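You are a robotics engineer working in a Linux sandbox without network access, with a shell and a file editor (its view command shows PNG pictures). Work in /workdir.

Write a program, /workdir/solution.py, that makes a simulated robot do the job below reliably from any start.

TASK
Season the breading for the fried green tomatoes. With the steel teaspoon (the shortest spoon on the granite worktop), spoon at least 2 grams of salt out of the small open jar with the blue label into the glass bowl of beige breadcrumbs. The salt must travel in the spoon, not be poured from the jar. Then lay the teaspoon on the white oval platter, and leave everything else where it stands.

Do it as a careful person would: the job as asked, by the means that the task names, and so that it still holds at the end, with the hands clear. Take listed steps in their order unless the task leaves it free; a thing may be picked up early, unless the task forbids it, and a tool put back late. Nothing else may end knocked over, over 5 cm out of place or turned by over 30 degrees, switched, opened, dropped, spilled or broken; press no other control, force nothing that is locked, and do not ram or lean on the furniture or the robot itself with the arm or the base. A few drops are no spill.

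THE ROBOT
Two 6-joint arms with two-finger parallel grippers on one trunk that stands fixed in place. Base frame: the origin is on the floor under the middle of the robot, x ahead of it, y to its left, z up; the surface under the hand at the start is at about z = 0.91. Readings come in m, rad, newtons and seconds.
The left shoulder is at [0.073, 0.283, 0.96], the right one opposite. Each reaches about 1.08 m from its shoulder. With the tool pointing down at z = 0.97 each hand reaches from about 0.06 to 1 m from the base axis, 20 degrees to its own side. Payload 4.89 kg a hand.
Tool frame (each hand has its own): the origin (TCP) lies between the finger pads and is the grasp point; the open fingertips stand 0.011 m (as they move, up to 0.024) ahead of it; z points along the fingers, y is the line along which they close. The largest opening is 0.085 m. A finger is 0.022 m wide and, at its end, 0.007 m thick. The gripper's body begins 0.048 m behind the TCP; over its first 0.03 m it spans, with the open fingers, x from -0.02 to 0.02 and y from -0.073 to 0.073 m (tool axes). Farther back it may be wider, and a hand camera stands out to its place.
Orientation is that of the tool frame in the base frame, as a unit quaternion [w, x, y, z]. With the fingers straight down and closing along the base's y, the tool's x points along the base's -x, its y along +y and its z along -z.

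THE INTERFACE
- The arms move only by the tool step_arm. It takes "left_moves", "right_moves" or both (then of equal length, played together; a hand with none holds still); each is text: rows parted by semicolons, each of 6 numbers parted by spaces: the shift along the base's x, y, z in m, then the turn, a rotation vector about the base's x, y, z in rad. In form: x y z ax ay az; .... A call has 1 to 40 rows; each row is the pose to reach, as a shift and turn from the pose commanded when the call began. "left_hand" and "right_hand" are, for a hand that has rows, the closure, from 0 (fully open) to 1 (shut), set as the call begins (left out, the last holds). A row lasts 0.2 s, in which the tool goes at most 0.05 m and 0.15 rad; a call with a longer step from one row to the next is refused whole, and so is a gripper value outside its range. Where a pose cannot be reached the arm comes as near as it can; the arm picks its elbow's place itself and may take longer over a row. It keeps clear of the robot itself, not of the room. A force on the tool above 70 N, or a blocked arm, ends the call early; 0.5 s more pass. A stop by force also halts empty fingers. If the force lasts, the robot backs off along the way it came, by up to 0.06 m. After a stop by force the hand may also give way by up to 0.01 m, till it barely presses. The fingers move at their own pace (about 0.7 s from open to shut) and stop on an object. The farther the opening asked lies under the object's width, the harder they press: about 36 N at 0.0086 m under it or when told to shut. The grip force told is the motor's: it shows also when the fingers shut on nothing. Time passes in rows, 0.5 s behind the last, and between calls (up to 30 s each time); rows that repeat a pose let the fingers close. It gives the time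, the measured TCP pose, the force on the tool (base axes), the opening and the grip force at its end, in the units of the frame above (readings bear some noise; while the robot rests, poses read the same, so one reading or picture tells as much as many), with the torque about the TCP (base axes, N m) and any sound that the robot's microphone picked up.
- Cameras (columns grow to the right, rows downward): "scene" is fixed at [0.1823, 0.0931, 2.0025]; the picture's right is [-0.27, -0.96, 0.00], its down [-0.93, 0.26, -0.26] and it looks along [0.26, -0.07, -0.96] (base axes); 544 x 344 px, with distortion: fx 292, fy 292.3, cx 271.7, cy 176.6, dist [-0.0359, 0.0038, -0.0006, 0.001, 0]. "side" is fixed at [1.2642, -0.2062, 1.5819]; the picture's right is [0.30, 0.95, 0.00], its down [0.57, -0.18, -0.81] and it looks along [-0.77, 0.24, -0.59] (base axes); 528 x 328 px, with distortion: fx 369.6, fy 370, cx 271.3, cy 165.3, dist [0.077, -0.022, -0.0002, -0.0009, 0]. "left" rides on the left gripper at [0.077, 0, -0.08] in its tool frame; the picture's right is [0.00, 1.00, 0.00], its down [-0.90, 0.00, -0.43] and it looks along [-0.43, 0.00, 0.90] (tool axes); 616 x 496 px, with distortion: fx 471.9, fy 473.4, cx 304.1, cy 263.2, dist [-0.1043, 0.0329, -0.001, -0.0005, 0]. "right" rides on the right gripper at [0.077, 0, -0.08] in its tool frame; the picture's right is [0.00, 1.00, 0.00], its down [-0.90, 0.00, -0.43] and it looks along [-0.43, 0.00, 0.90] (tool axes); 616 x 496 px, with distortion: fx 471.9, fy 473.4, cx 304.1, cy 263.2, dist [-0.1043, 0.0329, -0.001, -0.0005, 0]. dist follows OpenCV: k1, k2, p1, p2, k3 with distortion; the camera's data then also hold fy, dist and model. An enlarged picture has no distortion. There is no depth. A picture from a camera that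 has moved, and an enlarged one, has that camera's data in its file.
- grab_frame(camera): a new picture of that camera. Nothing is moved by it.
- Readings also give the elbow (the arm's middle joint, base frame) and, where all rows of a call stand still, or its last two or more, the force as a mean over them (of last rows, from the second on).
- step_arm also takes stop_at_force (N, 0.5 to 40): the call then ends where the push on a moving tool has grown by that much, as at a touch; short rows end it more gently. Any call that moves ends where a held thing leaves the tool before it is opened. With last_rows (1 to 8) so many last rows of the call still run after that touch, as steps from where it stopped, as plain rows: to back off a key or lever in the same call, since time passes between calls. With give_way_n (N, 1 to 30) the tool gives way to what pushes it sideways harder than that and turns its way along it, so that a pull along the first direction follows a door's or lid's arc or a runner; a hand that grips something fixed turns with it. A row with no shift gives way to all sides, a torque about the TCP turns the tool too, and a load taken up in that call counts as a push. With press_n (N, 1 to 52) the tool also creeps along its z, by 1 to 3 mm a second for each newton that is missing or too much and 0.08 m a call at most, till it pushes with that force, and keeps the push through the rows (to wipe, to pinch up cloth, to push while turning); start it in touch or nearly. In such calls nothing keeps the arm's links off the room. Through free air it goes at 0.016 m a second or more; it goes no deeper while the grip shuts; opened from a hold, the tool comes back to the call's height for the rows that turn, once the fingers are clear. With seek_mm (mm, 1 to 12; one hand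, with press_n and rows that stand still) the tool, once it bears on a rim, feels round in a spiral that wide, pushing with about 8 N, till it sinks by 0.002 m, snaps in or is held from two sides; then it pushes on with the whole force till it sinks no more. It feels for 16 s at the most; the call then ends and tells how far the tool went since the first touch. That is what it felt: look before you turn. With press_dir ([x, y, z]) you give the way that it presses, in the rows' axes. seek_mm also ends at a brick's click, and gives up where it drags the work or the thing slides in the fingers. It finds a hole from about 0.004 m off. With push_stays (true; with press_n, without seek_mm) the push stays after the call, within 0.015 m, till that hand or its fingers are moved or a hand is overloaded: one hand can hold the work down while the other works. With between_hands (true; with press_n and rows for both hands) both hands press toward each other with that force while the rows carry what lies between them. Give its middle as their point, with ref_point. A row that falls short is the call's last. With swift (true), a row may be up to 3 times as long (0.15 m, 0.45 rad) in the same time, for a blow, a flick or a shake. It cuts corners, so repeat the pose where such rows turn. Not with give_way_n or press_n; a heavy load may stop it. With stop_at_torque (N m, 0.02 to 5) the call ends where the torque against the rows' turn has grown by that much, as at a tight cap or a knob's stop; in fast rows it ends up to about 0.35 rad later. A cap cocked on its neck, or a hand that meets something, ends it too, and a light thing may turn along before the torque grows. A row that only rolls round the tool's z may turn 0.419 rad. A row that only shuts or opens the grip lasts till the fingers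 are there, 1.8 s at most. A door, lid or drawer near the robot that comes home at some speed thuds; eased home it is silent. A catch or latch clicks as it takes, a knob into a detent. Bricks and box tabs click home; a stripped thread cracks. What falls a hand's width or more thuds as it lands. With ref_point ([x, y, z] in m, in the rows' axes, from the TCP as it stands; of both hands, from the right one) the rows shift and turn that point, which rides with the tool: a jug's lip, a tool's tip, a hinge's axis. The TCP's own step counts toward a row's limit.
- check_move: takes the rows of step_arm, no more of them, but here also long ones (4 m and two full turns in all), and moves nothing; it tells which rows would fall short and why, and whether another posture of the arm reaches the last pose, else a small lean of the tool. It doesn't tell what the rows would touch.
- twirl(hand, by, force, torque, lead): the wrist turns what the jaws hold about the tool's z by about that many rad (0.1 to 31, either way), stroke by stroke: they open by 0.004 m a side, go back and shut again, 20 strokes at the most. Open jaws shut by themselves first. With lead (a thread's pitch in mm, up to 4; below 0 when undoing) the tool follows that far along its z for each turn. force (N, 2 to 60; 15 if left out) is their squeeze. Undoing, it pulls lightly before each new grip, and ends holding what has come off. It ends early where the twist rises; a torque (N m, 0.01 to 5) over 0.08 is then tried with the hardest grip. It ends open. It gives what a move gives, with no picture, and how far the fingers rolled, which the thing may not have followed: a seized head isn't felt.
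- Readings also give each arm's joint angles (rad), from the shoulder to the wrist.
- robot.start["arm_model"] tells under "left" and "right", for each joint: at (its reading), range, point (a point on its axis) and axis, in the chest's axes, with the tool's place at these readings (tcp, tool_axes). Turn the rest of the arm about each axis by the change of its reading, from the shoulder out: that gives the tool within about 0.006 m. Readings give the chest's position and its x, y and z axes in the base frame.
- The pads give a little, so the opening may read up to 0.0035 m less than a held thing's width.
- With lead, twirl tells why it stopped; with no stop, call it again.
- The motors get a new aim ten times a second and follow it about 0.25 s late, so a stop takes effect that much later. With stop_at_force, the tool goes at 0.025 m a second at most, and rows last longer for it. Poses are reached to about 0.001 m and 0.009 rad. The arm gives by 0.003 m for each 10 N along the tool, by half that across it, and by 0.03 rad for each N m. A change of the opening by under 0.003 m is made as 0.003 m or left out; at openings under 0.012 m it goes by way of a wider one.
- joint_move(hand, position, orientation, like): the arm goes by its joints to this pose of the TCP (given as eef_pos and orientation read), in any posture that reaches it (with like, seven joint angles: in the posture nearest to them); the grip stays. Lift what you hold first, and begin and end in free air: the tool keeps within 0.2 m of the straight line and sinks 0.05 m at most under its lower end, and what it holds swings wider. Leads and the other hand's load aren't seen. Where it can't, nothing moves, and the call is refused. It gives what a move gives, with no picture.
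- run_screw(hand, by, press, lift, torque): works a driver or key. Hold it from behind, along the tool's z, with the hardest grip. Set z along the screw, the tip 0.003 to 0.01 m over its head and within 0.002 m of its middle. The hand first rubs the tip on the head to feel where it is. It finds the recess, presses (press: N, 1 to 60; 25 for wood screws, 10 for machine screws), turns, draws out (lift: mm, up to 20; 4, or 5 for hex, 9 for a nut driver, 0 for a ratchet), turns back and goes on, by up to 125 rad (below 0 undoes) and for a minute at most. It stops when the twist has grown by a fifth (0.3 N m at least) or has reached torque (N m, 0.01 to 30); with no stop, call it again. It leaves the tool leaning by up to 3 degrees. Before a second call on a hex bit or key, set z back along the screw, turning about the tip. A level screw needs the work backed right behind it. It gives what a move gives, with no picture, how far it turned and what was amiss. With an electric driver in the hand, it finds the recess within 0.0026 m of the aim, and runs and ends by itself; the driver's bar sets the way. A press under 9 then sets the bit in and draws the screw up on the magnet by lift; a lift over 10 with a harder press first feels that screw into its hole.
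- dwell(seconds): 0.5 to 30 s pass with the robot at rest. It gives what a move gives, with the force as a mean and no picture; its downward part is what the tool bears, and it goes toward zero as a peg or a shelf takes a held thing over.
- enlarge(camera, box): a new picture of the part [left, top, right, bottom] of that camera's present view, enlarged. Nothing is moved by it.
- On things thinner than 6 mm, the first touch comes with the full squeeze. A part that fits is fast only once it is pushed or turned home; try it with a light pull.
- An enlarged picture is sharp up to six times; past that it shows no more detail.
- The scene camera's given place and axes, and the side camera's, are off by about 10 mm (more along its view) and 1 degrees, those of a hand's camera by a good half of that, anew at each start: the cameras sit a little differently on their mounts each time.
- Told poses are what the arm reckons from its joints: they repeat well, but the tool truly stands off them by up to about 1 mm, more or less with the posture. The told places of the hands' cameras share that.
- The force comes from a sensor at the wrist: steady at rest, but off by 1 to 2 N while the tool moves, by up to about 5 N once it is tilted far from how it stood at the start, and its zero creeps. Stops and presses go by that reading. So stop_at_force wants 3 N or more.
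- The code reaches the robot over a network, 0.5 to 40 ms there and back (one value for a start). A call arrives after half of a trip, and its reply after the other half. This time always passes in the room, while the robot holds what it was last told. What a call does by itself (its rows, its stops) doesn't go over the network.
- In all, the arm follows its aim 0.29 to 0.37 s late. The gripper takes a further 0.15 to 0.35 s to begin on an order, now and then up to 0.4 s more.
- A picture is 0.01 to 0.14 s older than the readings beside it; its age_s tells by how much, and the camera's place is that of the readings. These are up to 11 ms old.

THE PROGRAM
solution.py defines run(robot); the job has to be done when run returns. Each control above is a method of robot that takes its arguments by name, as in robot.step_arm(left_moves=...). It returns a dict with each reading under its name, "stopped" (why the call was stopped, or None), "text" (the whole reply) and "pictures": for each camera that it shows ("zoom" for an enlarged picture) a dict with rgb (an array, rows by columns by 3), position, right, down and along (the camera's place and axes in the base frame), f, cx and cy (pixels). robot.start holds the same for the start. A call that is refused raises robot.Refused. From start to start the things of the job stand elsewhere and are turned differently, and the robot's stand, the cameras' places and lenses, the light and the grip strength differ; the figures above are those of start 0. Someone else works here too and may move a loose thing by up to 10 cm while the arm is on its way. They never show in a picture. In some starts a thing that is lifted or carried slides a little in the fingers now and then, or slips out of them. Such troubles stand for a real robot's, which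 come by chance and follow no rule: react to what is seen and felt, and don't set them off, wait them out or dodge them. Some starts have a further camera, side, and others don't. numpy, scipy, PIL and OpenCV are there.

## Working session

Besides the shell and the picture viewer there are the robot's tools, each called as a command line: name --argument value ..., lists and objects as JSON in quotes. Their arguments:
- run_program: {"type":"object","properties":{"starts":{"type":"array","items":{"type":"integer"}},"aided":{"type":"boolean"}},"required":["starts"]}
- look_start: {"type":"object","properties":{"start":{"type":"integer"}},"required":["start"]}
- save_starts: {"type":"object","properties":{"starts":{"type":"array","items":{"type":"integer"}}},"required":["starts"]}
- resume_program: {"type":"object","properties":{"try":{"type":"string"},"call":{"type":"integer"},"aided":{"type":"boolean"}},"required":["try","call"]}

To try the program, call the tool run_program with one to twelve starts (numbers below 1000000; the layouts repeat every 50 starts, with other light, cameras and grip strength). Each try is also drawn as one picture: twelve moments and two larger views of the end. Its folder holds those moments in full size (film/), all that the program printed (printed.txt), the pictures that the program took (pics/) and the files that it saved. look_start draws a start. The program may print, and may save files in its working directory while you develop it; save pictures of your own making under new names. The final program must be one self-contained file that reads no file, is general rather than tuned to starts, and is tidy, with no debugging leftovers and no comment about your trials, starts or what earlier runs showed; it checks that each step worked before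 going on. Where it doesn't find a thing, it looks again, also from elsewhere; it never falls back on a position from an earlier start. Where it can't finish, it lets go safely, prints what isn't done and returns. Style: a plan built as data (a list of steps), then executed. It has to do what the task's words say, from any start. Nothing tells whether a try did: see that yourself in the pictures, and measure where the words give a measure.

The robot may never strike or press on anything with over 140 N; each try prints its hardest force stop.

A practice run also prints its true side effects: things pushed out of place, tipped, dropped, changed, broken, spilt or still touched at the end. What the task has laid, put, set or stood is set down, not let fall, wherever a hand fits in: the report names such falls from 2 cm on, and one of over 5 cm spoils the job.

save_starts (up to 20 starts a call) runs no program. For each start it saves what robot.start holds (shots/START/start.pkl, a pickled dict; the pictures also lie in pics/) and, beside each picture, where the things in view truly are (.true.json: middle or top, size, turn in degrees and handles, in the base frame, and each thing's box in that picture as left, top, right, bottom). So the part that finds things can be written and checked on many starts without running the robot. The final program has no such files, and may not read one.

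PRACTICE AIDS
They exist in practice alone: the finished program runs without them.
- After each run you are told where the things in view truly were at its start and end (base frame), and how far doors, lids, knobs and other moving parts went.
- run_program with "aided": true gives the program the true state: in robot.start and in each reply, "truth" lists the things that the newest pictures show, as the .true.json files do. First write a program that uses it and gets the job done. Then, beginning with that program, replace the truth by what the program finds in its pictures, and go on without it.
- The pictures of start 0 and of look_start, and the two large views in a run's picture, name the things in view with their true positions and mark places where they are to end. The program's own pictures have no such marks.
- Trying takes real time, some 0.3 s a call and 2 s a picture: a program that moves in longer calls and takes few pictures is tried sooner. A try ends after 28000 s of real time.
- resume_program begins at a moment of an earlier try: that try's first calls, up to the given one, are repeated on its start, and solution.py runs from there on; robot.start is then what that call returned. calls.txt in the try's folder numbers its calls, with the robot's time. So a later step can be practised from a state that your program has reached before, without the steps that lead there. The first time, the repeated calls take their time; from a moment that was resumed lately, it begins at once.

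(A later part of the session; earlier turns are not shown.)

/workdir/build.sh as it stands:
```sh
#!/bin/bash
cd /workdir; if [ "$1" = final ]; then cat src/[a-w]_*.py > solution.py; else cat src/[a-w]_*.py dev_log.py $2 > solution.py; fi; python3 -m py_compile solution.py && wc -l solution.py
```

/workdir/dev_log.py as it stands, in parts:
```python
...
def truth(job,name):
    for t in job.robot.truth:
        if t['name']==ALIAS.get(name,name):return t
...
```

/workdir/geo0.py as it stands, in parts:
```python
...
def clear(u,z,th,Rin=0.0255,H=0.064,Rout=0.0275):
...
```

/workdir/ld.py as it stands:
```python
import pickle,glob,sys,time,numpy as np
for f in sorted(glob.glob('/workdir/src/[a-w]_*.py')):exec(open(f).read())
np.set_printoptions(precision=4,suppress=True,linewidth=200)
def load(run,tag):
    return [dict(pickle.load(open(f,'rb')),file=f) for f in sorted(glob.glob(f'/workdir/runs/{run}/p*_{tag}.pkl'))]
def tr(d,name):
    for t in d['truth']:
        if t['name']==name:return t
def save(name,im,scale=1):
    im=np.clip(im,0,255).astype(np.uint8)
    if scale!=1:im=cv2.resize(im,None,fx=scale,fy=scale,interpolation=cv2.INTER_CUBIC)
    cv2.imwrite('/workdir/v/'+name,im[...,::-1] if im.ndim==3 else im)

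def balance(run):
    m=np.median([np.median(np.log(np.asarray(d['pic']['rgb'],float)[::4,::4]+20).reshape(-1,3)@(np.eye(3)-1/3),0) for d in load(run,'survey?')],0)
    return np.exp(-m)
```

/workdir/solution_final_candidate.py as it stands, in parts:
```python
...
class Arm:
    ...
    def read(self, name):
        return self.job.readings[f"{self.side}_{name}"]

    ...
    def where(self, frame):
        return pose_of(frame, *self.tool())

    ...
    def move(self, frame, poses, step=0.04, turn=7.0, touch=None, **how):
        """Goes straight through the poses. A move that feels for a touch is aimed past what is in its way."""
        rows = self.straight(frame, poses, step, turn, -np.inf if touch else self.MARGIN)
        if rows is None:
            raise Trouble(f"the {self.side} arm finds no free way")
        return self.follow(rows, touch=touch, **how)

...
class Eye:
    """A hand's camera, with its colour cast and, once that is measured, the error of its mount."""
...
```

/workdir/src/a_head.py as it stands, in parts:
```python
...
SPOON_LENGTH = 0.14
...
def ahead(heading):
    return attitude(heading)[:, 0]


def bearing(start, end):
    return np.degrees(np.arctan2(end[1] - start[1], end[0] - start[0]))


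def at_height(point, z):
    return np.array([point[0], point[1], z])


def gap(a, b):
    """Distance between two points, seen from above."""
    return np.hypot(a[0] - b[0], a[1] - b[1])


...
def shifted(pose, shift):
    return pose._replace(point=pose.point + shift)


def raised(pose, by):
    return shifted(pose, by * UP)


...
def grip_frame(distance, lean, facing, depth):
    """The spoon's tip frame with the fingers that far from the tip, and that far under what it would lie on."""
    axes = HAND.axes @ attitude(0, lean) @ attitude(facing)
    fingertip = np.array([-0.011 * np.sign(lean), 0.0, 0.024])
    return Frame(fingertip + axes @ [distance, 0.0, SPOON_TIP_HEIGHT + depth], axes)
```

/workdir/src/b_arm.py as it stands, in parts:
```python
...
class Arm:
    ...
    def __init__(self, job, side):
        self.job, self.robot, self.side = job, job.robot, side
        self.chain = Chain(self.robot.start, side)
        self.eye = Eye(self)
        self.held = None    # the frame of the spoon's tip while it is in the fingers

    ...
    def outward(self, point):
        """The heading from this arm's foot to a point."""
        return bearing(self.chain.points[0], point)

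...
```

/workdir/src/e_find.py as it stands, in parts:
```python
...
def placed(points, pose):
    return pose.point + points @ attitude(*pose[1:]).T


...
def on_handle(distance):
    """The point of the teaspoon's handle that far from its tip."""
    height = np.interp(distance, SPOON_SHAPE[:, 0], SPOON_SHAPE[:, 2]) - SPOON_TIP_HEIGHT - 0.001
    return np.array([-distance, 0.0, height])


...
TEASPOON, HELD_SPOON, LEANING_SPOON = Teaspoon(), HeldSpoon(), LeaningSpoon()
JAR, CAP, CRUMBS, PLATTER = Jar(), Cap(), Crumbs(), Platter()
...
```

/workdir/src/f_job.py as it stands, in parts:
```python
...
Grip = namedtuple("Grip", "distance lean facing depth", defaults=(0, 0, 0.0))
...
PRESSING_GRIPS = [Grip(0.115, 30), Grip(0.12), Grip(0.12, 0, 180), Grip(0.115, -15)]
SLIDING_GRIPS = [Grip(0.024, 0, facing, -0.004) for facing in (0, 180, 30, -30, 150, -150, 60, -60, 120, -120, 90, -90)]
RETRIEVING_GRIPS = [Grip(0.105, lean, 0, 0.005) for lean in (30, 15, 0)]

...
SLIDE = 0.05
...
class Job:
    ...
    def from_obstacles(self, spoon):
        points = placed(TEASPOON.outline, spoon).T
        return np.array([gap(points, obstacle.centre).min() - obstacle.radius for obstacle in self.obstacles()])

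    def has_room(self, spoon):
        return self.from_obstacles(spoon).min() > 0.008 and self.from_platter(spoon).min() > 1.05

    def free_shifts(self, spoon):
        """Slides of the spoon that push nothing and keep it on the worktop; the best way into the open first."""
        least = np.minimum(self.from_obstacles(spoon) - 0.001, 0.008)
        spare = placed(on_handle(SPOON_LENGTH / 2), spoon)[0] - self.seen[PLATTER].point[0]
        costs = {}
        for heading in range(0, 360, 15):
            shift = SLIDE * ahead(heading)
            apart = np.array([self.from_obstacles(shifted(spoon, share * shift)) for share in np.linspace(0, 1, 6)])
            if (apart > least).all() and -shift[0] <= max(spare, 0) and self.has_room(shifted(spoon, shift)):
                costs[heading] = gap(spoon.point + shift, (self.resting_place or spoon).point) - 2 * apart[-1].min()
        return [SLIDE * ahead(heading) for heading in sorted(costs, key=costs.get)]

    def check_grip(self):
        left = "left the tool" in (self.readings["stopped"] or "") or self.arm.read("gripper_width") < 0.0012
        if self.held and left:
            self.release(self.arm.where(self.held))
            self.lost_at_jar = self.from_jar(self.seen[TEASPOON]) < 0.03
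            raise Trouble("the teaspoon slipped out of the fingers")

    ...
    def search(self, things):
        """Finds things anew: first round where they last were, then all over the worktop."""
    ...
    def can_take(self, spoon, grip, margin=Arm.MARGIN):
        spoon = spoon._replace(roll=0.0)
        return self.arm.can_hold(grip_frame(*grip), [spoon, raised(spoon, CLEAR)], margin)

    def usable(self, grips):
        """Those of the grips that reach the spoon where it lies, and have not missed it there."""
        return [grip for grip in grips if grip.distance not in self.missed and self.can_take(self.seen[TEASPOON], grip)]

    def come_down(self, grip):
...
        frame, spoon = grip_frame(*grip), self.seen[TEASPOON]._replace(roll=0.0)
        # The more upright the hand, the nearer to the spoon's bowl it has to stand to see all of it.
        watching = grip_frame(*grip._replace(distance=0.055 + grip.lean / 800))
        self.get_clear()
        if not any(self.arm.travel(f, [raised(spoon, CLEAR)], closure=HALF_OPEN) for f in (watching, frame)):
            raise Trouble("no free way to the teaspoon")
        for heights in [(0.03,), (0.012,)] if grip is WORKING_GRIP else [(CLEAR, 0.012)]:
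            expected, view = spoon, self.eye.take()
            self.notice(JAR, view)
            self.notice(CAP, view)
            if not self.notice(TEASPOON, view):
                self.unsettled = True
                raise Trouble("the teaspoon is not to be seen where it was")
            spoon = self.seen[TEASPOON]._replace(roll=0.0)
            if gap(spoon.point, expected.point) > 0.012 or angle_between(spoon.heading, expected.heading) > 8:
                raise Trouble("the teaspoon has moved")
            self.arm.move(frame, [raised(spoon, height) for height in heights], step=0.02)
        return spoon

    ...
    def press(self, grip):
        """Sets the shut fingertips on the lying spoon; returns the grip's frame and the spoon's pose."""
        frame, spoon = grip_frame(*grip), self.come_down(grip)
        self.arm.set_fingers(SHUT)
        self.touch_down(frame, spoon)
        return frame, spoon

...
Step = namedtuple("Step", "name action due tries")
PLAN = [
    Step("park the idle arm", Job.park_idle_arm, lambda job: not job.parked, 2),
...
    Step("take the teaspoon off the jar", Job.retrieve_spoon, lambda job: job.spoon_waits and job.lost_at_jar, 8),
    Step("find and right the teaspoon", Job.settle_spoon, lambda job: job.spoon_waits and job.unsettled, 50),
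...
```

```bash
cd /workdir && python3 - <<'E'
def sub(p,pairs):
    s=open(p).read()
    for a,b in pairs:
        assert s.count(a)==1,(p,a,s.count(a))
        s=s.replace(a,b)
    open(p,'w').write(s)
sub('src/f_job.py',[('''        # The more upright the hand, the nearer to the spoon's bowl it has to stand to see all of it.
        watching = grip_frame(*grip._replace(distance=0.055 + grip.lean / 800))
''','''        # To see all of the spoon, the hand stands about over its middle; the more it leans, the farther back.
        back = (grip.lean / 800 - 0.015) * np.cos(np.radians(grip.facing))
        watching = grip_frame(*grip._replace(distance=SPOON_LENGTH / 2 + back))
'''),
('''SLIDING_GRIPS = [Grip(0.024, 0, facing, -0.004) for facing in (0, 180, 30, -30, 150, -150, 60, -60, 120, -120, 90, -90)]
''','''SLIDING_GRIPS = [Grip(0.024, lean, facing, -0.004)
                 for lean in (0, 20, -20) for facing in (0, 180, 30, -30, 150, -150, 60, -60, 120, -120, 90, -90)]
''')])
E
./build.sh final
export OMP_NUM_THREADS=1; python3 sim.py 0 200 2 > o1.txt; python3 sim.py 0 200 3 > o2.txt; for f in o1.txt o2.txt; do echo $f; grep -c slid $f; tail -1 $f; grep -B1 -E "Not done|HIT|CRASH" $f | grep -v '^--' | cut -c1-190 | head -30; done
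```

```text
1341 solution.py
o1.txt
42
44 of 200
35 bowl(0.82,0.13,0) plat(0.31,0.27,86) salt(0.50,-0.04,0) teas(0.56,-0.32,-119) jar'(0.57,-0.20,0) t=402 
     3x take: no free way to. | 1x Not done: that is less than 2 g. | 1x Not done: is not on the platter. | 1x slid
50 bowl(0.87,0.18,0) plat(0.35,0.32,85) salt(0.54,-0.01,0) teas(0.53,-0.21,-173) jar'(0.62,-0.15,0) t=239 
     3x take: no free way to. | 1x Not done: that is less than 2 g. | 1x Not done: is not on the platter. | 1x slid
62 bowl(0.82,0.13,0) plat(0.31,0.28,84) salt(0.39,-0.02,0) teas(0.60,-0.24,44) jar'(0.57,-0.20,0) t=183 
     3x take: no free way to. | 1x Not done: that is less than 2 g. | 1x Not done: is not on the platter. | 1x slid
67 bowl(0.87,0.13,0) plat(0.37,0.23,85) salt(0.50,0.01,0) teas(0.60,-0.32,-123) jar'(0.62,-0.20,0) t=183 
     3x take: no free way to. | 1x Not done: that is less than 2 g. | 1x Not done: is not on the platter. | 1x slid
83 bowl(0.87,0.08,0) plat(0.34,0.18,91) salt(0.43,-0.09,0) teas(0.55,-0.28,157) jar'(0.62,-0.25,0) t=216 
     3x take: no free way to. | 1x Not done: that is less than 2 g. | 1x Not done: is not on the platter. | 1x slid
87 bowl(0.82,0.13,0) plat(0.31,0.23,93) salt(0.40,-0.00,0) teas(0.51,-0.24,141) jar'(0.57,-0.20,0) t=189 
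     3x take: no free way to. | 1x Not done: that is less than 2 g. | 1x Not done: is not on the platter. | 1x slid
94 bowl(0.82,0.08,0) plat(0.30,0.25,84) salt(0.47,-0.06,0) teas(0.62,-0.20,91) jar'(0.57,-0.25,0) t=176 
     3x take: no free way to. | 1x Not done: that is less than 2 g. | 1x Not done: is not on the platter. | 1x slid
111 bowl(0.82,0.08,0) plat(0.31,0.24,86) salt(0.38,-0.10,0) teas(0.53,-0.34,-138) jar'(0.57,-0.25,0) t=201 
     3x take: no free way to. | 1x Not done: that is less than 2 g. | 1x Not done: is not on the platter. | 1x slid
125 bowl(0.82,0.18,0) plat(0.32,0.34,94) salt(0.46,0.04,0) teas(0.60,-0.24,-93) jar'(0.57,-0.15,0) t=1045 
     35x take: the fingers missed's handle. | 3x slide into the open: there is no room to take. | 1x Not done: is not on the platter. | 1x slid | 1x FELL
126 bowl(0.82,0.08,0) plat(0.29,0.17,93) salt(0.44,-0.08,0) teas(0.63,-0.23,71) jar'(0.57,-0.25,0) t=211 
     3x take: no free way to. | 1x Not done: that is less than 2 g. | 1x Not done: is not on the platter. | 1x slid
128 bowl(0.87,0.13,0) plat(0.34,0.24,92) salt(0.52,-0.04,0) teas(0.59,-0.33,-123) jar'(0.62,-0.20,0) t=204 
     3x take: no free way to. | 1x Not done: that is less than 2 g. | 1x Not done: is not on the platter. | 1x slid
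139 bowl(0.82,0.13,0) plat(0.28,0.31,93) salt(0.45,-0.06,0) teas(0.59,-0.16,-31) jar'(0.57,-0.20,0) t=113 
     3x put down for a new grip: cannot be brought there. | 1x Not done: that is less than 2 g.
142 bowl(0.82,0.08,0) plat(0.32,0.25,90) salt(0.42,-0.10,0) teas(0.47,-0.28,174) jar'(0.57,-0.25,0) t=193 
     3x take: no free way to. | 1x Not done: that is less than 2 g. | 1x Not done: is not on the platter. | 1x slid
146 bowl(0.87,0.18,0) plat(0.36,0.27,90) salt(0.55,0.01,0) teas(0.69,-0.16,45) jar'(0.62,-0.15,0) t=192 
     3x take: no free way to. | 1x Not done: that is less than 2 g. | 1x Not done: is not on the platter. | 1x slid
149 bowl(0.82,0.08,0) plat(0.31,0.18,88) salt(0.47,-0.09,0) teas(0.62,-0.23,86) jar'(0.57,-0.25,0) t=194 
     3x take: no free way to. | 1x Not done: that is less than 2 g. | 1x Not done: is not on the platter. | 1x slid
o2.txt
60
60 of 200
193 bowl(0.82,0.13,0) plat(0.29,0.26,90) salt(0.39,-0.06,0) teas(0.52,0.01,50) jar'(0.57,-0.20,0) t=972 
     37x take: the fingers missed's handle. | 3x slide into the open: there is no room to take. | 1x Not done: is not on the platter. | 1x FELL
```

```bash
cd /workdir && python3 - <<'E'
s=open('src/f_job.py').read()
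a=s.index('    def free_shifts(self, spoon):');b=s.index('    def check_grip(self):')
s=s[:a]+'''    def free_shifts(self, spoon):
        """Slides of the spoon that push nothing and keep it on the worktop; those into room and reach first."""
        least = np.minimum(self.from_obstacles(spoon) - 0.001, 0.008)
        to_the_front = max(0.0, placed(on_handle(SPOON_LENGTH / 2), spoon)[0] - self.seen[PLATTER].point[0])
        home = self.resting_place.point if self.resting_place else self.arm.foot
        costs = {}
        for heading in range(0, 360, 15):
            shift = SLIDE * ahead(heading)
            apart = np.array([self.from_obstacles(shifted(spoon, share * shift)) for share in np.linspace(0, 1, 6)])
            if (apart > least).all() and -shift[0] <= to_the_front and self.has_room(shifted(spoon, shift)):
                costs[heading] = gap(spoon.point + shift, home) - 2 * min(apart[-1].min(), 0.03)
        return [SLIDE * ahead(heading) for heading in sorted(costs, key=costs.get)]

'''+s[b:]
open('src/f_job.py','w').write(s)
s=open('src/b_arm.py').read()
s=s.replace('''        self.eye = Eye(self)
''','''        self.foot = self.chain.points[0]
        self.eye = Eye(self)
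''').replace("return bearing(self.chain.points[0], point)","return bearing(self.foot, point)")
open('src/b_arm.py','w').write(s)
E
./build.sh final
export OMP_NUM_THREADS=1; python3 sim.py 0 200 2 > o1.txt; python3 sim.py 0 200 3 > o2.txt; for f in o1.txt o2.txt; do echo $f; grep -c slid $f; tail -1 $f; grep -B1 -E "Not done|HIT|CRASH" $f | grep -v '^--' | cut -c1-190 | head -24; done
```

```text
1343 solution.py
o1.txt
42
44 of 200
125 bowl(0.82,0.18,0) plat(0.32,0.34,94) salt(0.46,0.04,0) teas(0.60,-0.24,-93) jar'(0.57,-0.15,0) t=964 
     35x take: the fingers missed's handle. | 3x slide into the open: there is no room to take. | 1x Not done: is not on the platter. | 1x slid | 1x FELL
139 bowl(0.82,0.13,0) plat(0.28,0.31,93) salt(0.45,-0.06,0) teas(0.59,-0.16,-31) jar'(0.57,-0.20,0) t=113 
     3x put down for a new grip: cannot be brought there. | 1x Not done: that is less than 2 g.
o2.txt
60
60 of 200
193 bowl(0.82,0.13,0) plat(0.29,0.26,90) salt(0.39,-0.06,0) teas(0.52,0.01,50) jar'(0.57,-0.20,0) t=972 
     37x take: the fingers missed's handle. | 3x slide into the open: there is no room to take. | 1x Not done: is not on the platter. | 1x FELL
```

```bash
cd /workdir && cat > exp_hem.py <<'E'

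# ---- experiment: slide the spoon against the cap or the jar, then go on with the plan
DONE=[]
def _hem(self):
    DONE.append(1);self.robot.tag='hem';self.search([TEASPOON])
    sp=self.seen[TEASPOON]._replace(roll=0.0);self.resting_place=sp
    t0=truth(self,'teaspoon');th=CAP if round(t0['yaw'])%2==0 or True and HEM=='cap' else JAR
    th=CAP if HEM=='cap' else JAR
    c=at_height(truth(self,'salt jar cap' if th is CAP else 'salt jar')['centre'],sp.point[2])
    best=[]
    for d,s in product((0.08,0.09,0.07),(1,-1)):
        goal=sp._replace(point=c+d*ahead(sp.heading)+s*0.036*ahead(sp.heading+90));shift=goal.point-sp.point
        if min(self.from_obstacles(shifted(sp,k*shift)).min() for k in np.linspace(0,0.9,10))<0.002:continue
        for g in self.usable(SLIDING_GRIPS):
            if all(self.can_take(shifted(sp,k*shift),g) for k in (0.3,0.6,0.8,1)):
                frame,sp=self.press(g);start=raised(self.arm.where(frame),-0.0015)
                self.arm.move(frame,[start,shifted(start,shift),raised(shifted(start,shift),0.012)],step=0.004)
                self.seen[TEASPOON]=shifted(sp,shift);self.search([TEASPOON]);p=self.seen[TEASPOON]
                print('hem',g,'len %.3f'%np.linalg.norm(shift),'err',np.round((p.point-goal.point)[:2],3),round(p.heading-goal.heading),'roll',round(p.roll),self.from_obstacles(p).round(3));self.unsettled=True;return
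    print('no hem')
PLAN.insert(3,Step('hem',_hem,lambda j:j.calibrated and not DONE,1))
PLAN[:]=[s._replace(due=lambda j:False) if s.name.startswith(('fill','put','lay','empty')) else s for s in PLAN]
_run2=run
def run(robot):DONE.clear();_run2(robot)
HEM='cap'
E
./build.sh dev exp_hem.py
export OMP_NUM_THREADS=1; (python3 sim.py 0 120 1; LATE=1 python3 sim.py 200 320 0) > o3.txt; grep -B1 -E "Not done|HIT|CRASH" o3.txt | grep -v '^--' | cut -c1-190 | head -24; grep " of " o3.txt | tail -2
```

```text
1430 solution.py
213 bowl(0.82,0.13,0) plat(0.29,0.25,89) salt(0.43,0.01,0) teas(0.24,-0.14,125) jar'(0.57,-0.20,0) t=890 
     38x take: the fingers missed's handle. | 3x slide into the open: there is no room to take. | 1x Not done: is not on the platter. | 1x FELL
0 of 120
4 of 120
```

run_program --starts '[30,31,32,36]' --aided true

```text
start 30: the program ran to its end; ended at 215 s after 126 calls; force stops 0; side effects: none; picture: runs/035_start30/film.png
truly, at the start (base frame, m): teaspoon middle [0.418, -0.099, 0.917], turned -108.0 degrees; salt jar middle [0.438, 0.063, 0.942], turned 0.0 degrees; crumb bowl middle [0.871, 0.184, 0.956], turned -90.0 degrees; serving platter middle [0.37, 0.3, 0.924], turned -90.0 degrees; salt jar cap middle [0.62, -0.15, 0.918], turned -90.0 degrees; green tomato slice middle [0.594, 0.403, 0.92], turned -121.0 degrees; green tomato slice middle [0.604, 0.324, 0.92], turned -168.0 degrees; green tomato slice middle [0.6, 0.159, 0.92], turned 98.0 degrees; green tomato slice middle [0.593, 0.244, 0.92], turned 145.0 degrees; green tomato slice middle [0.703, 0.393, 0.92], turned 51.0 degrees; baking tray middle [0.641, 0.274, 0.922], turned -92.0 degrees; paper towel middle [0.641, 0.273, 0.914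], its own corners [[0.534, 0.452, 0.915], [0.524, 0.1, 0.914], [0.748, 0.094, 0.914], [0.758, 0.446, 0.914]], 100% lying open; green tomato slice middle [0.713, 0.307, 0.92], turned 4.0 degrees; dredging fork middle [0.555, 0.65, 0.921], turned -86.0 degrees; green tomato slice middle [0.706, 0.16, 0.92], turned -90.0 degrees; green tomato slice middle [0.716, 0.235, 0.921], turned -43.0 degrees
truly, at the end (base frame, m): teaspoon middle [0.419, -0.099, 0.917], turned -107.0 degrees; salt jar middle [0.438, 0.063, 0.942], turned 0.0 degrees; crumb bowl middle [0.871, 0.184, 0.956], turned -90.0 degrees; serving platter middle [0.37, 0.3, 0.924], turned -90.0 degrees; salt jar cap middle [0.62, -0.15, 0.918], turned -90.0 degrees; green tomato slice middle [0.6, 0.159, 0.92], turned 98.0 degrees; green tomato slice middle [0.593, 0.244, 0.92], turned 145.0 degrees; green tomato slice middle [0.706, 0.16, 0.92], turned -90.0 degrees; paper towel middle [0.641, 0.273, 0.914], its own corners [[0.534, 0.452, 0.915], [0.524, 0.1, 0.914], [0.748, 0.094, 0.914], [0.758, 0.446, 0.914]], 100% lying open; baking tray middle [0.641, 0.274, 0.922], turned -92.0 degrees; green tomato slice middle [0.716, 0.235, 0.921], turned -43.0 degrees; bamboo board middle [0.845, -0.193, 0.919], turned -90.0 degrees
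truly, parts that move: heat dial turns from 0 (shut) to 220 (open) degrees: 40 at the start, 40 to 40 on the way, 40 at the end; tongs lock ring slides from 0 (shut) to 13 (open) mm: -0 at the start, -0 to -0 on the way, -0 at the end
hem Grip(distance=0.024, lean=0, facing=0, depth=-0.004) len 0.171 err [-0.001  0.   ] 0 roll 7 [0.272 0.005 0.186]
STOP 85  [ 0.54 -0.11  1.04]
While trying to take the teaspoon: the teaspoon slipped out of the fingers.
At least 0.0 g of salt went into the breadcrumbs.
Not done: that is less than 2 g.
Not done: the teaspoon is not on the platter.
settle turn slide settle take settle take

start 31: the program ran to its end; ended at 170 s after 94 calls; force stops 0; side effects: none; picture: runs/035_start31/film.png
truly, at the start (base frame, m): teaspoon middle [0.38, -0.236, 0.917], turned -117.0 degrees; salt jar middle [0.419, -0.041, 0.942], turned 56.0 degrees; crumb bowl middle [0.821, 0.134, 0.956], turned -90.0 degrees; serving platter middle [0.32, 0.25, 0.924], turned -90.0 degrees; green tomato slice middle [0.554, 0.274, 0.92], turned -168.0 degrees; green tomato slice middle [0.543, 0.194, 0.92], turned 145.0 degrees; green tomato slice middle [0.544, 0.353, 0.92], turned -121.0 degrees; baking tray middle [0.591, 0.224, 0.922], turned -92.0 degrees; paper towel middle [0.591, 0.223, 0.914], its own corners [[0.484, 0.402, 0.915], [0.474, 0.05, 0.914], [0.698, 0.044, 0.914], [0.708, 0.396, 0.914]], 100% lying open; green tomato slice middle [0.55, 0.109, 0.92], turned 98.0 degrees; green tomato slice middle [0.663, 0.257, 0.92], turned 4.0 degrees; green tomato slice middle [0.653, 0.343, 0.92], turned 51.0 degrees; green tomato slice middle [0.666, 0.185, 0.921], turned -43.0 degrees; green tomato slice middle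 [0.656, 0.109, 0.92], turned -90.0 degrees; salt jar cap middle [0.57, -0.2, 0.918], turned -90.0 degrees; buttermilk bowl middle [0.822, 0.329, 0.949], turned -90.0 degrees
truly, at the end (base frame, m): teaspoon middle [0.382, -0.237, 0.917], turned -118.0 degrees; salt jar middle [0.419, -0.041, 0.942], turned 56.0 degrees; crumb bowl middle [0.821, 0.134, 0.956], turned -90.0 degrees; serving platter middle [0.32, 0.25, 0.924], turned -90.0 degrees; salt jar cap middle [0.57, -0.2, 0.918], turned -90.0 degrees; green tomato slice middle [0.55, 0.109, 0.92], turned 98.0 degrees; bamboo board middle [0.795, -0.244, 0.919], turned -90.0 degrees; electric skillet middle [0.818, -0.231, 0.992], turned -90.0 degrees; glass lid middle [0.82, -0.237, 1.093], turned -109.0 degrees; green tomato slice middle [0.656, 0.109, 0.92], turned -90.0 degrees; green tomato slice middle [0.543, 0.194, 0.92], turned 145.0 degrees
truly, parts that move: heat dial turns from 0 (shut) to 220 (open) degrees: 40 at the start, 40 to 40 on the way, 40 at the end; tongs lock ring slides from 0 (shut) to 13 (open) mm: -0 at the start, -0 to -0 on the way, -0 at the end
hem Grip(distance=0.024, lean=0, facing=0, depth=-0.004) len 0.160 err [-0.001  0.   ] 0 roll -3 [0.266 0.006 0.136]
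At least 0.0 g of salt went into the breadcrumbs.
Not done: that is less than 2 g.
Not done: the teaspoon is not on the platter.
settle turn slide settle take

start 32: the program ran to its end; ended at 183 s after 98 calls; force stops 0; side effects: none; picture: runs/035_start32/film.png
truly, at the start (base frame, m): teaspoon middle [0.423, -0.189, 0.917], turned -93.0 degrees; salt jar middle [0.565, -0.092, 0.942], turned -4.0 degrees; crumb bowl middle [0.871, 0.084, 0.956], turned -90.0 degrees; serving platter middle [0.36, 0.219, 0.924], turned -92.0 degrees; green tomato slice middle [0.593, 0.144, 0.92], turned 145.0 degrees; salt jar cap middle [0.62, -0.25, 0.918], turned -90.0 degrees; green tomato slice middle [0.604, 0.224, 0.92], turned -168.0 degrees; baking tray middle [0.641, 0.174, 0.922], turned -92.0 degrees; paper towel middle [0.641, 0.173, 0.914], its own corners [[0.534, 0.352, 0.915], [0.524, 0.0, 0.914], [0.748, -0.006, 0.914], [0.758, 0.346, 0.914]], 100% lying open; green tomato slice middle [0.6, 0.059, 0.92], turned 98.0 degrees; green tomato slice middle [0.594, 0.303, 0.92], turned -121.0 degrees; green tomato slice middle [0.713, 0.207, 0.92], turned 4.0 degrees; green tomato slice middle [0.716, 0.135, 0.921], turned -43.0 degrees; green tomato slice middle [0.703, 0.292, 0.92], turned 51.0 degrees; green tomato slice middle [0.706, 0.059, 0.92], turned -90.0 degrees; glass lid middle [0.87, -0.287, 1.093], turned -109.0 degrees
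truly, at the end (base frame, m): teaspoon middle [0.423, -0.188, 0.917], turned -92.0 degrees; salt jar middle [0.565, -0.092, 0.942], turned -4.0 degrees; crumb bowl middle [0.871, 0.084, 0.956], turned -90.0 degrees; serving platter middle [0.36, 0.219, 0.924], turned -92.0 degrees; salt jar cap middle [0.62, -0.25, 0.918], turned -90.0 degrees; green tomato slice middle [0.6, 0.059, 0.92], turned 98.0 degrees; green tomato slice middle [0.593, 0.144, 0.92], turned 145.0 degrees; green tomato slice middle [0.706, 0.059, 0.92], turned -90.0 degrees; paper towel middle [0.641, 0.173, 0.914], its own corners [[0.534, 0.352, 0.915], [0.524, 0.0, 0.914], [0.748, -0.006, 0.914], [0.758, 0.346, 0.914]], 100% lying open; baking tray middle [0.641, 0.174, 0.922], turned -92.0 degrees; green tomato slice middle [0.716, 0.135, 0.921], turned -43.0 degrees; green tomato slice middle [0.604, 0.224, 0.92], turned -168.0 degrees
truly, parts that move: heat dial turns from 0 (shut) to 220 (open) degrees: 40 at the start, 40 to 40 on the way, 40 at the end; tongs lock ring slides from 0 (shut) to 13 (open) mm: -0 at the start, -0 to -0 on the way, -0 at the end
hem Grip(distance=0.024, lean=20, facing=0, depth=-0.004) len 0.176 err [-0.     0.002] 0 roll -5 [0.29  0.004 0.069]
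At least 0.0 g of salt went into the breadcrumbs.
Not done: that is less than 2 g.
Not done: the teaspoon is not on the platter.
settle turn slide settle take

start 36: the program ran to its end; ended at 164 s after 96 calls; force stops 0; side effects: none; picture: runs/035_start36/film.png
truly, at the start (base frame, m): teaspoon middle [0.463, -0.223, 0.917], turned -142.0 degrees; salt jar middle [0.498, -0.06, 0.942], turned 77.0 degrees; crumb bowl middle [0.871, 0.134, 0.956], turned -90.0 degrees; serving platter middle [0.37, 0.25, 0.924], turned -90.0 degrees; green tomato slice middle [0.593, 0.194, 0.92], turned 145.0 degrees; green tomato slice middle [0.604, 0.274, 0.92], turned -168.0 degrees; green tomato slice middle [0.6, 0.109, 0.92], turned 98.0 degrees; salt jar cap middle [0.62, -0.2, 0.918], turned -90.0 degrees; baking tray middle [0.641, 0.224, 0.922], turned -92.0 degrees; paper towel middle [0.641, 0.223, 0.914], its own corners [[0.534, 0.402, 0.915], [0.524, 0.05, 0.914], [0.748, 0.044, 0.914], [0.758, 0.396, 0.914]], 100% lying open; green tomato slice middle [0.594, 0.353, 0.92], turned -121.0 degrees; green tomato slice middle [0.716, 0.185, 0.921], turned -43.0 degrees; green tomato slice middle [0.713, 0.257, 0.92], turned 4.0 degrees; green tomato slice middle [0.706, 0.109, 0.92], turned -90.0 degrees; green tomato slice middle [0.703, 0.342, 0.92], turned 51.0 degrees; glass lid middle [0.87, -0.237, 1.093], turned -109.0 degrees
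truly, at the end (base frame, m): teaspoon middle [0.464, -0.224, 0.917], turned -142.0 degrees; salt jar middle [0.498, -0.06, 0.942], turned 77.0 degrees; crumb bowl middle [0.871, 0.134, 0.956], turned -90.0 degrees; serving platter middle [0.37, 0.25, 0.924], turned -90.0 degrees; salt jar cap middle [0.62, -0.2, 0.918], turned -90.0 degrees; green tomato slice middle [0.6, 0.109, 0.92], turned 98.0 degrees; bamboo board middle [0.845, -0.244, 0.919], turned -90.0 degrees; electric skillet middle [0.868, -0.231, 0.992], turned -90.0 degrees; glass lid middle [0.87, -0.237, 1.093], turned -109.0 degrees; green tomato slice middle [0.706, 0.109, 0.92], turned -90.0 degrees; green tomato slice middle [0.593, 0.194, 0.92], turned 145.0 degrees; heat dial middle [0.856, -0.436, 1.003], turned to 40.0 degrees (shut 0.0, open 220.0); heat control middle [0.865, -0.404, 0.98], turned -90.0 degrees
truly, parts that move: heat dial turns from 0 (shut) to 220 (open) degrees: 40 at the start, 40 to 40 on the way, 40 at the end
hem Grip(distance=0.024, lean=0, facing=0, depth=-0.004) len 0.135 err [-0.001  0.001] 0 roll 1 [0.25  0.005 0.108]
At least 0.0 g of salt went into the breadcrumbs.
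Not done: that is less than 2 g.
Not done: the teaspoon is not on the platter.
settle turn slide settle take
```

```bash
cd /workdir && sed -i "s/^HEM='cap'/HEM='jar'/" exp_hem.py && ./build.sh dev exp_hem.py
```

```text
1430 solution.py
```

run_program --starts '[33,35,38,39]' --aided true

```text
start 33: the program ran to its end; ended at 270 s after 153 calls; force stops 0; side effects: none; picture: runs/036_start33/film.png
truly, at the start (base frame, m): teaspoon middle [0.295, -0.123, 0.917], turned -78.0 degrees; salt jar middle [0.452, 0.046, 0.942], turned -71.0 degrees; crumb bowl middle [0.871, 0.184, 0.956], turned -90.0 degrees; serving platter middle [0.37, 0.3, 0.924], turned -90.0 degrees; salt jar cap middle [0.62, -0.15, 0.918], turned -90.0 degrees; green tomato slice middle [0.593, 0.244, 0.92], turned 145.0 degrees; green tomato slice middle [0.604, 0.324, 0.92], turned -168.0 degrees; green tomato slice middle [0.594, 0.403, 0.92], turned -121.0 degrees; baking tray middle [0.641, 0.274, 0.922], turned -92.0 degrees; paper towel middle [0.641, 0.273, 0.914], its own corners [[0.534, 0.452, 0.915], [0.524, 0.1, 0.914], [0.748, 0.094, 0.914], [0.758, 0.446, 0.914]], 100% lying open; green tomato slice middle [0.6, 0.159, 0.92], turned 98.0 degrees; green tomato slice middle [0.713, 0.307, 0.92], turned 4.0 degrees; green tomato slice middle [0.716, 0.235, 0.921], turned -43.0 degrees; green tomato slice middle [0.703, 0.392, 0.92], turned 51.0 degrees; green tomato slice middle [0.706, 0.159, 0.92], turned -90.0 degrees; glass lid middle [0.87, -0.187, 1.093], turned -109.0 degrees
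truly, at the end (base frame, m): teaspoon middle [0.294, -0.119, 0.917], turned -79.0 degrees; salt jar middle [0.452, 0.046, 0.942], turned -71.0 degrees; crumb bowl middle [0.871, 0.184, 0.956], turned -90.0 degrees; serving platter middle [0.37, 0.3, 0.924], turned -90.0 degrees; salt jar cap middle [0.62, -0.15, 0.918], turned -90.0 degrees; green tomato slice middle [0.6, 0.159, 0.92], turned 98.0 degrees
hem Grip(distance=0.024, lean=0, facing=0, depth=-0.004) len 0.196 err [0.    0.001] 0 roll -13 [0.365 0.182 0.001]
STOP 85  [ 0.38 -0.    1.06]
While trying to turn the teaspoon within reach: the teaspoon slipped out of the fingers.
STOP 116  [ 0.42 -0.11  1.03]
While trying to take the teaspoon: the teaspoon slipped out of the fingers.
At least 0.0 g of salt went into the breadcrumbs.
Not done: that is less than 2 g.
Not done: the teaspoon is not on the platter.
settle turn slide settle turn settle take settle take

start 35: the program ran to its end; ended at 199 s after 110 calls; force stops 0; side effects: none; picture: runs/036_start35/film.png
truly, at the start (base frame, m): teaspoon middle [0.316, -0.212, 0.917], turned 15.0 degrees; salt jar middle [0.429, 0.035, 0.942], turned 59.0 degrees; crumb bowl middle [0.871, 0.134, 0.956], turned -90.0 degrees; serving platter middle [0.328, 0.347, 0.924], turned 90.0 degrees; green tomato slice middle [0.594, 0.353, 0.92], turned -121.0 degrees; green tomato slice middle [0.604, 0.274, 0.92], turned -168.0 degrees; green tomato slice middle [0.593, 0.194, 0.92], turned 145.0 degrees; baking tray middle [0.641, 0.224, 0.922], turned -92.0 degrees; paper towel middle [0.641, 0.223, 0.914], its own corners [[0.534, 0.402, 0.915], [0.524, 0.05, 0.914], [0.748, 0.044, 0.914], [0.758, 0.396, 0.914]], 100% lying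 open; green tomato slice middle [0.703, 0.342, 0.92], turned 51.0 degrees; green tomato slice middle [0.713, 0.257, 0.92], turned 4.0 degrees; green tomato slice middle [0.6, 0.109, 0.92], turned 98.0 degrees; salt jar cap middle [0.62, -0.2, 0.918], turned -90.0 degrees; green tomato slice middle [0.716, 0.185, 0.921], turned -43.0 degrees; green tomato slice middle [0.706, 0.109, 0.92], turned -90.0 degrees; dredging fork middle [0.555, 0.6, 0.921], turned -86.0 degrees
truly, at the end (base frame, m): teaspoon middle [0.316, -0.212, 0.917], turned 16.0 degrees; salt jar middle [0.429, 0.035, 0.942], turned 59.0 degrees; crumb bowl middle [0.871, 0.134, 0.956], turned -90.0 degrees; serving platter middle [0.328, 0.347, 0.924], turned 90.0 degrees; salt jar cap middle [0.62, -0.2, 0.918], turned -90.0 degrees
hem Grip(distance=0.024, lean=0, facing=30, depth=-0.004) len 0.252 err [-0.005 -0.014] -4 roll -20 [0.279 0.198 0.01 ]
At least 0.0 g of salt went into the breadcrumbs.
Not done: that is less than 2 g.
Not done: the teaspoon is not on the platter.
settle turn slide settle take

start 38: the program ran to its end; ended at 177 s after 97 calls; force stops 0; side effects: none; picture: runs/036_start38/film.png
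truly, at the start (base frame, m): teaspoon middle [0.336, -0.291, 0.917], turned -19.0 degrees; salt jar middle [0.392, -0.051, 0.942], turned 123.0 degrees; crumb bowl middle [0.821, 0.084, 0.956], turned -90.0 degrees; serving platter middle [0.32, 0.2, 0.924], turned -90.0 degrees; green tomato slice middle [0.543, 0.144, 0.92], turned 145.0 degrees; salt jar cap middle [0.57, -0.25, 0.918], turned -90.0 degrees; baking tray middle [0.591, 0.174, 0.922], turned -92.0 degrees; paper towel middle [0.591, 0.173, 0.914], its own corners [[0.484, 0.352, 0.915], [0.474, 0.0, 0.914], [0.698, -0.006, 0.914], [0.708, 0.346, 0.914]], 100% lying open; green tomato slice middle [0.554, 0.224, 0.92], turned -168.0 degrees; green tomato slice middle [0.55, 0.059, 0.92], turned 98.0 degrees; green tomato slice middle [0.666, 0.135, 0.921], turned -43.0 degrees; green tomato slice middle [0.663, 0.207, 0.92], turned 4.0 degrees; glass lid middle [0.82, -0.287, 1.093], turned -109.0 degrees; green tomato slice middle [0.656, 0.059, 0.92], turned -90.0 degrees; green tomato slice middle [0.544, 0.303, 0.92], turned -121.0 degrees; green tomato slice middle [0.653, 0.293, 0.92], turned 51.0 degrees
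truly, at the end (base frame, m): teaspoon middle [0.335, -0.291, 0.917], turned -19.0 degrees; salt jar middle [0.392, -0.051, 0.942], turned 123.0 degrees; crumb bowl middle [0.821, 0.084, 0.956], turned -90.0 degrees; serving platter middle [0.32, 0.2, 0.924], turned -90.0 degrees; salt jar cap middle [0.57, -0.25, 0.918], turned -90.0 degrees; green tomato slice middle [0.55, 0.059, 0.92], turned 98.0 degrees
hem Grip(distance=0.024, lean=0, facing=0, depth=-0.004) len 0.210 err [ 0. -0.] 0 roll -8 [0.311 0.147 0.003]
At least 0.0 g of salt went into the breadcrumbs.
Not done: that is less than 2 g.
Not done: the teaspoon is not on the platter.
settle turn slide settle take

start 39: the program ran to its end; ended at 167 s after 96 calls; force stops 0; side effects: none; picture: runs/036_start39/film.png
truly, at the start (base frame, m): teaspoon middle [0.267, -0.178, 0.917], turned 60.0 degrees; salt jar middle [0.497, -0.105, 0.942], turned -56.0 degrees; crumb bowl middle [0.821, 0.084, 0.956], turned -90.0 degrees; serving platter middle [0.307, 0.246, 0.924], turned -87.0 degrees; salt jar cap middle [0.57, -0.25, 0.918], turned -90.0 degrees; green tomato slice middle [0.554, 0.224, 0.92], turned -168.0 degrees; green tomato slice middle [0.543, 0.144, 0.92], turned 145.0 degrees; green tomato slice middle [0.544, 0.303, 0.92], turned -121.0 degrees; baking tray middle [0.591, 0.174, 0.922], turned -92.0 degrees; paper towel middle [0.591, 0.173, 0.914], its own corners [[0.484, 0.352, 0.915], [0.474, 0.0, 0.914], [0.698, -0.006, 0.914], [0.708, 0.346, 0.914]], 100% lying open; glass lid middle [0.82, -0.287, 1.093], turned -109.0 degrees; green tomato slice middle [0.663, 0.207, 0.92], turned 4.0 degrees; green tomato slice middle [0.653, 0.293, 0.92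], turned 51.0 degrees; green tomato slice middle [0.55, 0.059, 0.92], turned 98.0 degrees; green tomato slice middle [0.666, 0.135, 0.921], turned -43.0 degrees; electric skillet middle [0.818, -0.281, 0.992], turned -90.0 degrees
truly, at the end (base frame, m): teaspoon middle [0.267, -0.177, 0.917], turned 60.0 degrees; salt jar middle [0.497, -0.105, 0.942], turned -56.0 degrees; crumb bowl middle [0.821, 0.084, 0.956], turned -90.0 degrees; serving platter middle [0.307, 0.246, 0.924], turned -87.0 degrees; salt jar cap middle [0.57, -0.25, 0.918], turned -90.0 degrees; green tomato slice middle [0.55, 0.059, 0.92], turned 98.0 degrees
hem Grip(distance=0.024, lean=0, facing=-60, depth=-0.004) len 0.225 err [-0.001 -0.001] 0 roll 5 [0.225 0.136 0.003]
At least 0.0 g of salt went into the breadcrumbs.
Not done: that is less than 2 g.
Not done: the teaspoon is not on the platter.
settle turn slide settle take
```

```bash
cd /workdir && ./build.sh final && awk 'length>120{print FILENAME": "FNR}' solution.py; python3 -m pyflakes solution.py 2>/dev/null; grep -nE "truth|pickle|open\(|exp_|DONE" solution.py; diff <(cat src_bak_034/[a-w]_*.py) solution.py | grep '^>' | cut -c3- | head -170
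```

```text
1343 solution.py
CAP_RADIUS, CAP_HEIGHT = 0.030, 0.016
def shifted(pose, shift):
    return pose._replace(point=pose.point + shift)


    return shifted(pose, by * UP)
        self.foot = self.chain.points[0]
        return bearing(self.foot, point)
class Cap(Thing):
    """The jar's cap, red all over. The job has no use for it, but it lies low where the fingers work."""

    name = "jar's cap"
    outline = oval(CAP_RADIUS, CAP_RADIUS, CAP_HEIGHT)
    cell, faint, trait = 0.0012, 0.04, staticmethod(redness)

    def confirmed(self, view, pose, fit):
        inside = self.colours_at(view, pose, np.vstack([self.outline * [k, k, 1] for k in (0.3, 0.6, 0.85)]))
        return fit.mean() > 0.4 and np.mean(redness(inside) > 0.3) > 0.7


JAR, CAP, CRUMBS, PLATTER = Jar(), Cap(), Crumbs(), Platter()
NEEDED = (TEASPOON, JAR, CRUMBS, PLATTER)
SLIDING_GRIPS = [Grip(0.024, lean, facing, -0.004)
                 for lean in (0, 20, -20) for facing in (0, 180, 30, -30, 150, -150, 60, -60, 120, -120, 90, -90)]
# Where the fingers have no room round its handle, it is slid this far along the worktop.
SLIDE = 0.05
        self.missed = set()         # how far from its tip the fingers have missed the spoon where it now lies
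        self.unsettled = self.lost_at_jar = self.hemmed_in = False
        self.grip_is_good = self.dipping = self.loaded = False
    def unseen(self):
        return [thing for thing in NEEDED if thing not in self.seen]

    @property
        sizes = {CRUMBS: (BOWL_RADIUS, BOWL_HEIGHT), CAP: (CAP_RADIUS, CAP_HEIGHT)}
        return gap(placed(TEASPOON.outline, spoon).T, self.seen[JAR].point).min() - JAR_RADIUS

    def from_obstacles(self, spoon):
        points = placed(TEASPOON.outline, spoon).T
        return np.array([gap(points, obstacle.centre).min() - obstacle.radius for obstacle in self.obstacles()])
        return self.from_obstacles(spoon).min() > 0.008 and self.from_platter(spoon).min() > 1.05

    def free_shifts(self, spoon):
        """Slides of the spoon that push nothing and keep it on the worktop; those into room and reach first."""
        least = np.minimum(self.from_obstacles(spoon) - 0.001, 0.008)
        to_the_front = max(0.0, placed(on_handle(SPOON_LENGTH / 2), spoon)[0] - self.seen[PLATTER].point[0])
        home = self.resting_place.point if self.resting_place else self.arm.foot
        costs = {}
        for heading in range(0, 360, 15):
            shift = SLIDE * ahead(heading)
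            apart = np.array([self.from_obstacles(shifted(spoon, share * shift)) for share in np.linspace(0, 1, 6)])
            if (apart > least).all() and -shift[0] <= to_the_front and self.has_room(shifted(spoon, shift)):
                costs[heading] = gap(spoon.point + shift, home) - 2 * min(apart[-1].min(), 0.03)
        return [SLIDE * ahead(heading) for heading in sorted(costs, key=costs.get)]
                self.notice(CAP, view)
    def usable(self, grips):
        """Those of the grips that reach the spoon where it lies, and have not missed it there."""
        return [grip for grip in grips if grip.distance not in self.missed and self.can_take(self.seen[TEASPOON], grip)]

        """Brings the half-open fingers just over the spoon, looking on the way; returns its pose."""
        # To see all of the spoon, the hand stands about over its middle; the more it leans, the farther back.
        back = (grip.lean / 800 - 0.015) * np.cos(np.radians(grip.facing))
        watching = grip_frame(*grip._replace(distance=SPOON_LENGTH / 2 + back))
            self.notice(CAP, view)
        self.shut_on_handle(grip)
    def shut_on_handle(self, grip):
            self.missed.add(grip.distance)
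        self.arm.held, self.grip_is_good, self.missed = grip_frame(*grip), False, set()

    def press(self, grip):
        """Sets the shut fingertips on the lying spoon; returns the grip's frame and the spoon's pose."""
        frame, spoon = grip_frame(*grip), self.come_down(grip)
        self.arm.set_fingers(SHUT)
        self.touch_down(frame, spoon)
        return frame, spoon
        self.search(self.unseen)
                self.notice(CAP, views[0])
        grip = next((grip for grip in RETRIEVING_GRIPS if self.can_take(spoon, grip)), None)
        if not (grip and self.arm.travel(grip_frame(*grip), [raised(spoon, CLEAR)], closure=HALF_OPEN)):
        self.arm.move(grip_frame(*grip), [spoon], step=0.015)
        self.shut_on_handle(grip)
        grips = self.usable(PRESSING_GRIPS)
        if grips and abs(self.seen[TEASPOON].roll) > 10 and not self.seasoned:
            frame, spoon = self.press(grips[0])
    def slide_spoon(self):
        """With the fingertips in its bowl, draws the spoon away from what hems it in."""
        spoon = self.seen[TEASPOON]._replace(roll=0.0)
        for shift, grip in product(self.free_shifts(spoon), self.usable(SLIDING_GRIPS)):
            if all(self.can_take(shifted(spoon, share * shift), grip) for share in (0.5, 1.0)):
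                frame, spoon = self.press(grip)
                self.seen[TEASPOON] = shifted(spoon, shift)
                self.unsettled, self.hemmed_in, self.missed = True, False, set()
                start = raised(self.arm.where(frame), -0.0015)
                self.arm.move(frame, [start, shifted(start, shift), raised(shifted(start, shift), 0.012)], step=0.004)
                return
        raise Trouble("there is no room to take the teaspoon")

        grips = self.usable(TURNING_GRIPS)
            goal = turned(shifted(spoon, shift), by, SPOON_LENGTH / 2)
        self.hemmed_in = True
        self.get_clear()
        places = [shifted(place, shift) for shift in SHIFTS]
    Step("find the things", Job.survey, lambda job: job.unseen, 2),
    Step("measure the camera's mount", Job.calibrate, lambda job: not (job.unseen or job.calibrated), 2),
    Step("slide the teaspoon into the open", Job.slide_spoon, lambda job: job.spoon_waits and job.hemmed_in, 6),
         lambda job: job.spoon_waits and not job.usable([WORKING_GRIP]), 16),
```

run_program --starts '[36,34]' --aided false

```text
start 36: the program ran to its end; ended at 165 s after 96 calls; force stops 0; side effects: none; picture: runs/037_start36/film.png
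truly, at the start (base frame, m): teaspoon middle [0.463, -0.223, 0.917], turned -142.0 degrees; salt jar middle [0.498, -0.06, 0.942], turned 77.0 degrees; crumb bowl middle [0.871, 0.134, 0.956], turned -90.0 degrees; serving platter middle [0.37, 0.25, 0.924], turned -90.0 degrees; green tomato slice middle [0.593, 0.194, 0.92], turned 145.0 degrees; green tomato slice middle [0.604, 0.274, 0.92], turned -168.0 degrees; green tomato slice middle [0.6, 0.109, 0.92], turned 98.0 degrees; salt jar cap middle [0.62, -0.2, 0.918], turned -90.0 degrees; baking tray middle [0.641, 0.224, 0.922], turned -92.0 degrees; paper towel middle [0.641, 0.223, 0.914], its own corners [[0.534, 0.402, 0.915], [0.524, 0.05, 0.914], [0.748, 0.044, 0.914], [0.758, 0.396, 0.914]], 100% lying open; green tomato slice middle [0.594, 0.353, 0.92], turned -121.0 degrees; green tomato slice middle [0.716, 0.185, 0.921], turned -43.0 degrees; green tomato slice middle [0.713, 0.257, 0.92], turned 4.0 degrees; green tomato slice middle [0.706, 0.109, 0.92], turned -90.0 degrees; green tomato slice middle [0.703, 0.342, 0.92], turned 51.0 degrees; glass lid middle [0.87, -0.237, 1.093], turned -109.0 degrees
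truly, at the end (base frame, m): teaspoon middle [0.371, 0.246, 0.923], turned 90.0 degrees; salt jar middle [0.501, -0.05, 0.942], turned 77.0 degrees; crumb bowl middle [0.871, 0.134, 0.956], turned -90.0 degrees; serving platter middle [0.37, 0.25, 0.924], turned -90.0 degrees; green tomato slice middle [0.593, 0.194, 0.92], turned 145.0 degrees; green tomato slice middle [0.604, 0.274, 0.92], turned -168.0 degrees; green tomato slice middle [0.6, 0.109, 0.92], turned 98.0 degrees; green tomato slice middle [0.594, 0.353, 0.92], turned -121.0 degrees; baking tray middle [0.641, 0.224, 0.922], turned -92.0 degrees; paper towel middle [0.641, 0.223, 0.914], its own corners [[0.534, 0.402, 0.915], [0.524, 0.05, 0.914], [0.748, 0.044, 0.914], [0.758, 0.396, 0.914]], 100% lying open
At least 3.9 g of salt went into the breadcrumbs.
The teaspoon lies on the platter.

start 34: the program ran to its end; ended at 279 s after 158 calls; force stops 0; side effects: none; picture: runs/037_start34/film.png
truly, at the start (base frame, m): teaspoon middle [0.444, -0.372, 0.917], turned 86.0 degrees; salt jar middle [0.527, -0.084, 0.942], turned -175.0 degrees; crumb bowl middle [0.821, 0.084, 0.956], turned -90.0 degrees; serving platter middle [0.32, 0.2, 0.924], turned -90.0 degrees; salt jar cap middle [0.57, -0.25, 0.918], turned -90.0 degrees; green tomato slice middle [0.554, 0.224, 0.92], turned -168.0 degrees; glass lid middle [0.82, -0.287, 1.093], turned -109.0 degrees; green tomato slice middle [0.544, 0.303, 0.92], turned -121.0 degrees; green tomato slice middle [0.543, 0.144, 0.92], turned 145.0 degrees; baking tray middle [0.591, 0.174, 0.922], turned -92.0 degrees; paper towel middle [0.591, 0.173, 0.914], its own corners [[0.484, 0.352, 0.915], [0.474,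 0.0, 0.914], [0.698, -0.006, 0.914], [0.708, 0.346, 0.914]], 100% lying open; electric skillet middle [0.818, -0.281, 0.992], turned -90.0 degrees; green tomato slice middle [0.663, 0.207, 0.92], turned 4.0 degrees; green tomato slice middle [0.653, 0.293, 0.92], turned 51.0 degrees; green tomato slice middle [0.55, 0.059, 0.92], turned 98.0 degrees; green tomato slice middle [0.666, 0.135, 0.921], turned -43.0 degrees
truly, at the end (base frame, m): teaspoon middle [0.321, 0.2, 0.923], turned 89.0 degrees; salt jar middle [0.528, -0.08, 0.942], turned -177.0 degrees; crumb bowl middle [0.821, 0.084, 0.956], turned -90.0 degrees; serving platter middle [0.32, 0.2, 0.924], turned -90.0 degrees; green tomato slice middle [0.543, 0.144, 0.92], turned 145.0 degrees; green tomato slice middle [0.554, 0.224, 0.92], turned -168.0 degrees; green tomato slice middle [0.55, 0.059, 0.92], turned 98.0 degrees; green tomato slice middle [0.544, 0.303, 0.92], turned -121.0 degrees; baking tray middle [0.591, 0.174, 0.922], turned -92.0 degrees; paper towel middle [0.591, 0.173, 0.914], its own corners [[0.484, 0.352, 0.915], [0.474, 0.0, 0.914], [0.698, -0.006, 0.914], [0.708, 0.346, 0.914]], 100% lying open
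truly, parts that move: heat dial turns from 0 (shut) to 220 (open) degrees: 40 at the start, 40 to 40 on the way, 40 at the end; tongs lock ring slides from 0 (shut) to 13 (open) mm: -0 at the start, -0 to -0 on the way, -0 at the end
While trying to turn the teaspoon within reach: the teaspoon slipped out of the fingers.
At least 3.5 g of salt went into the breadcrumbs.
The teaspoon lies on the platter.
```

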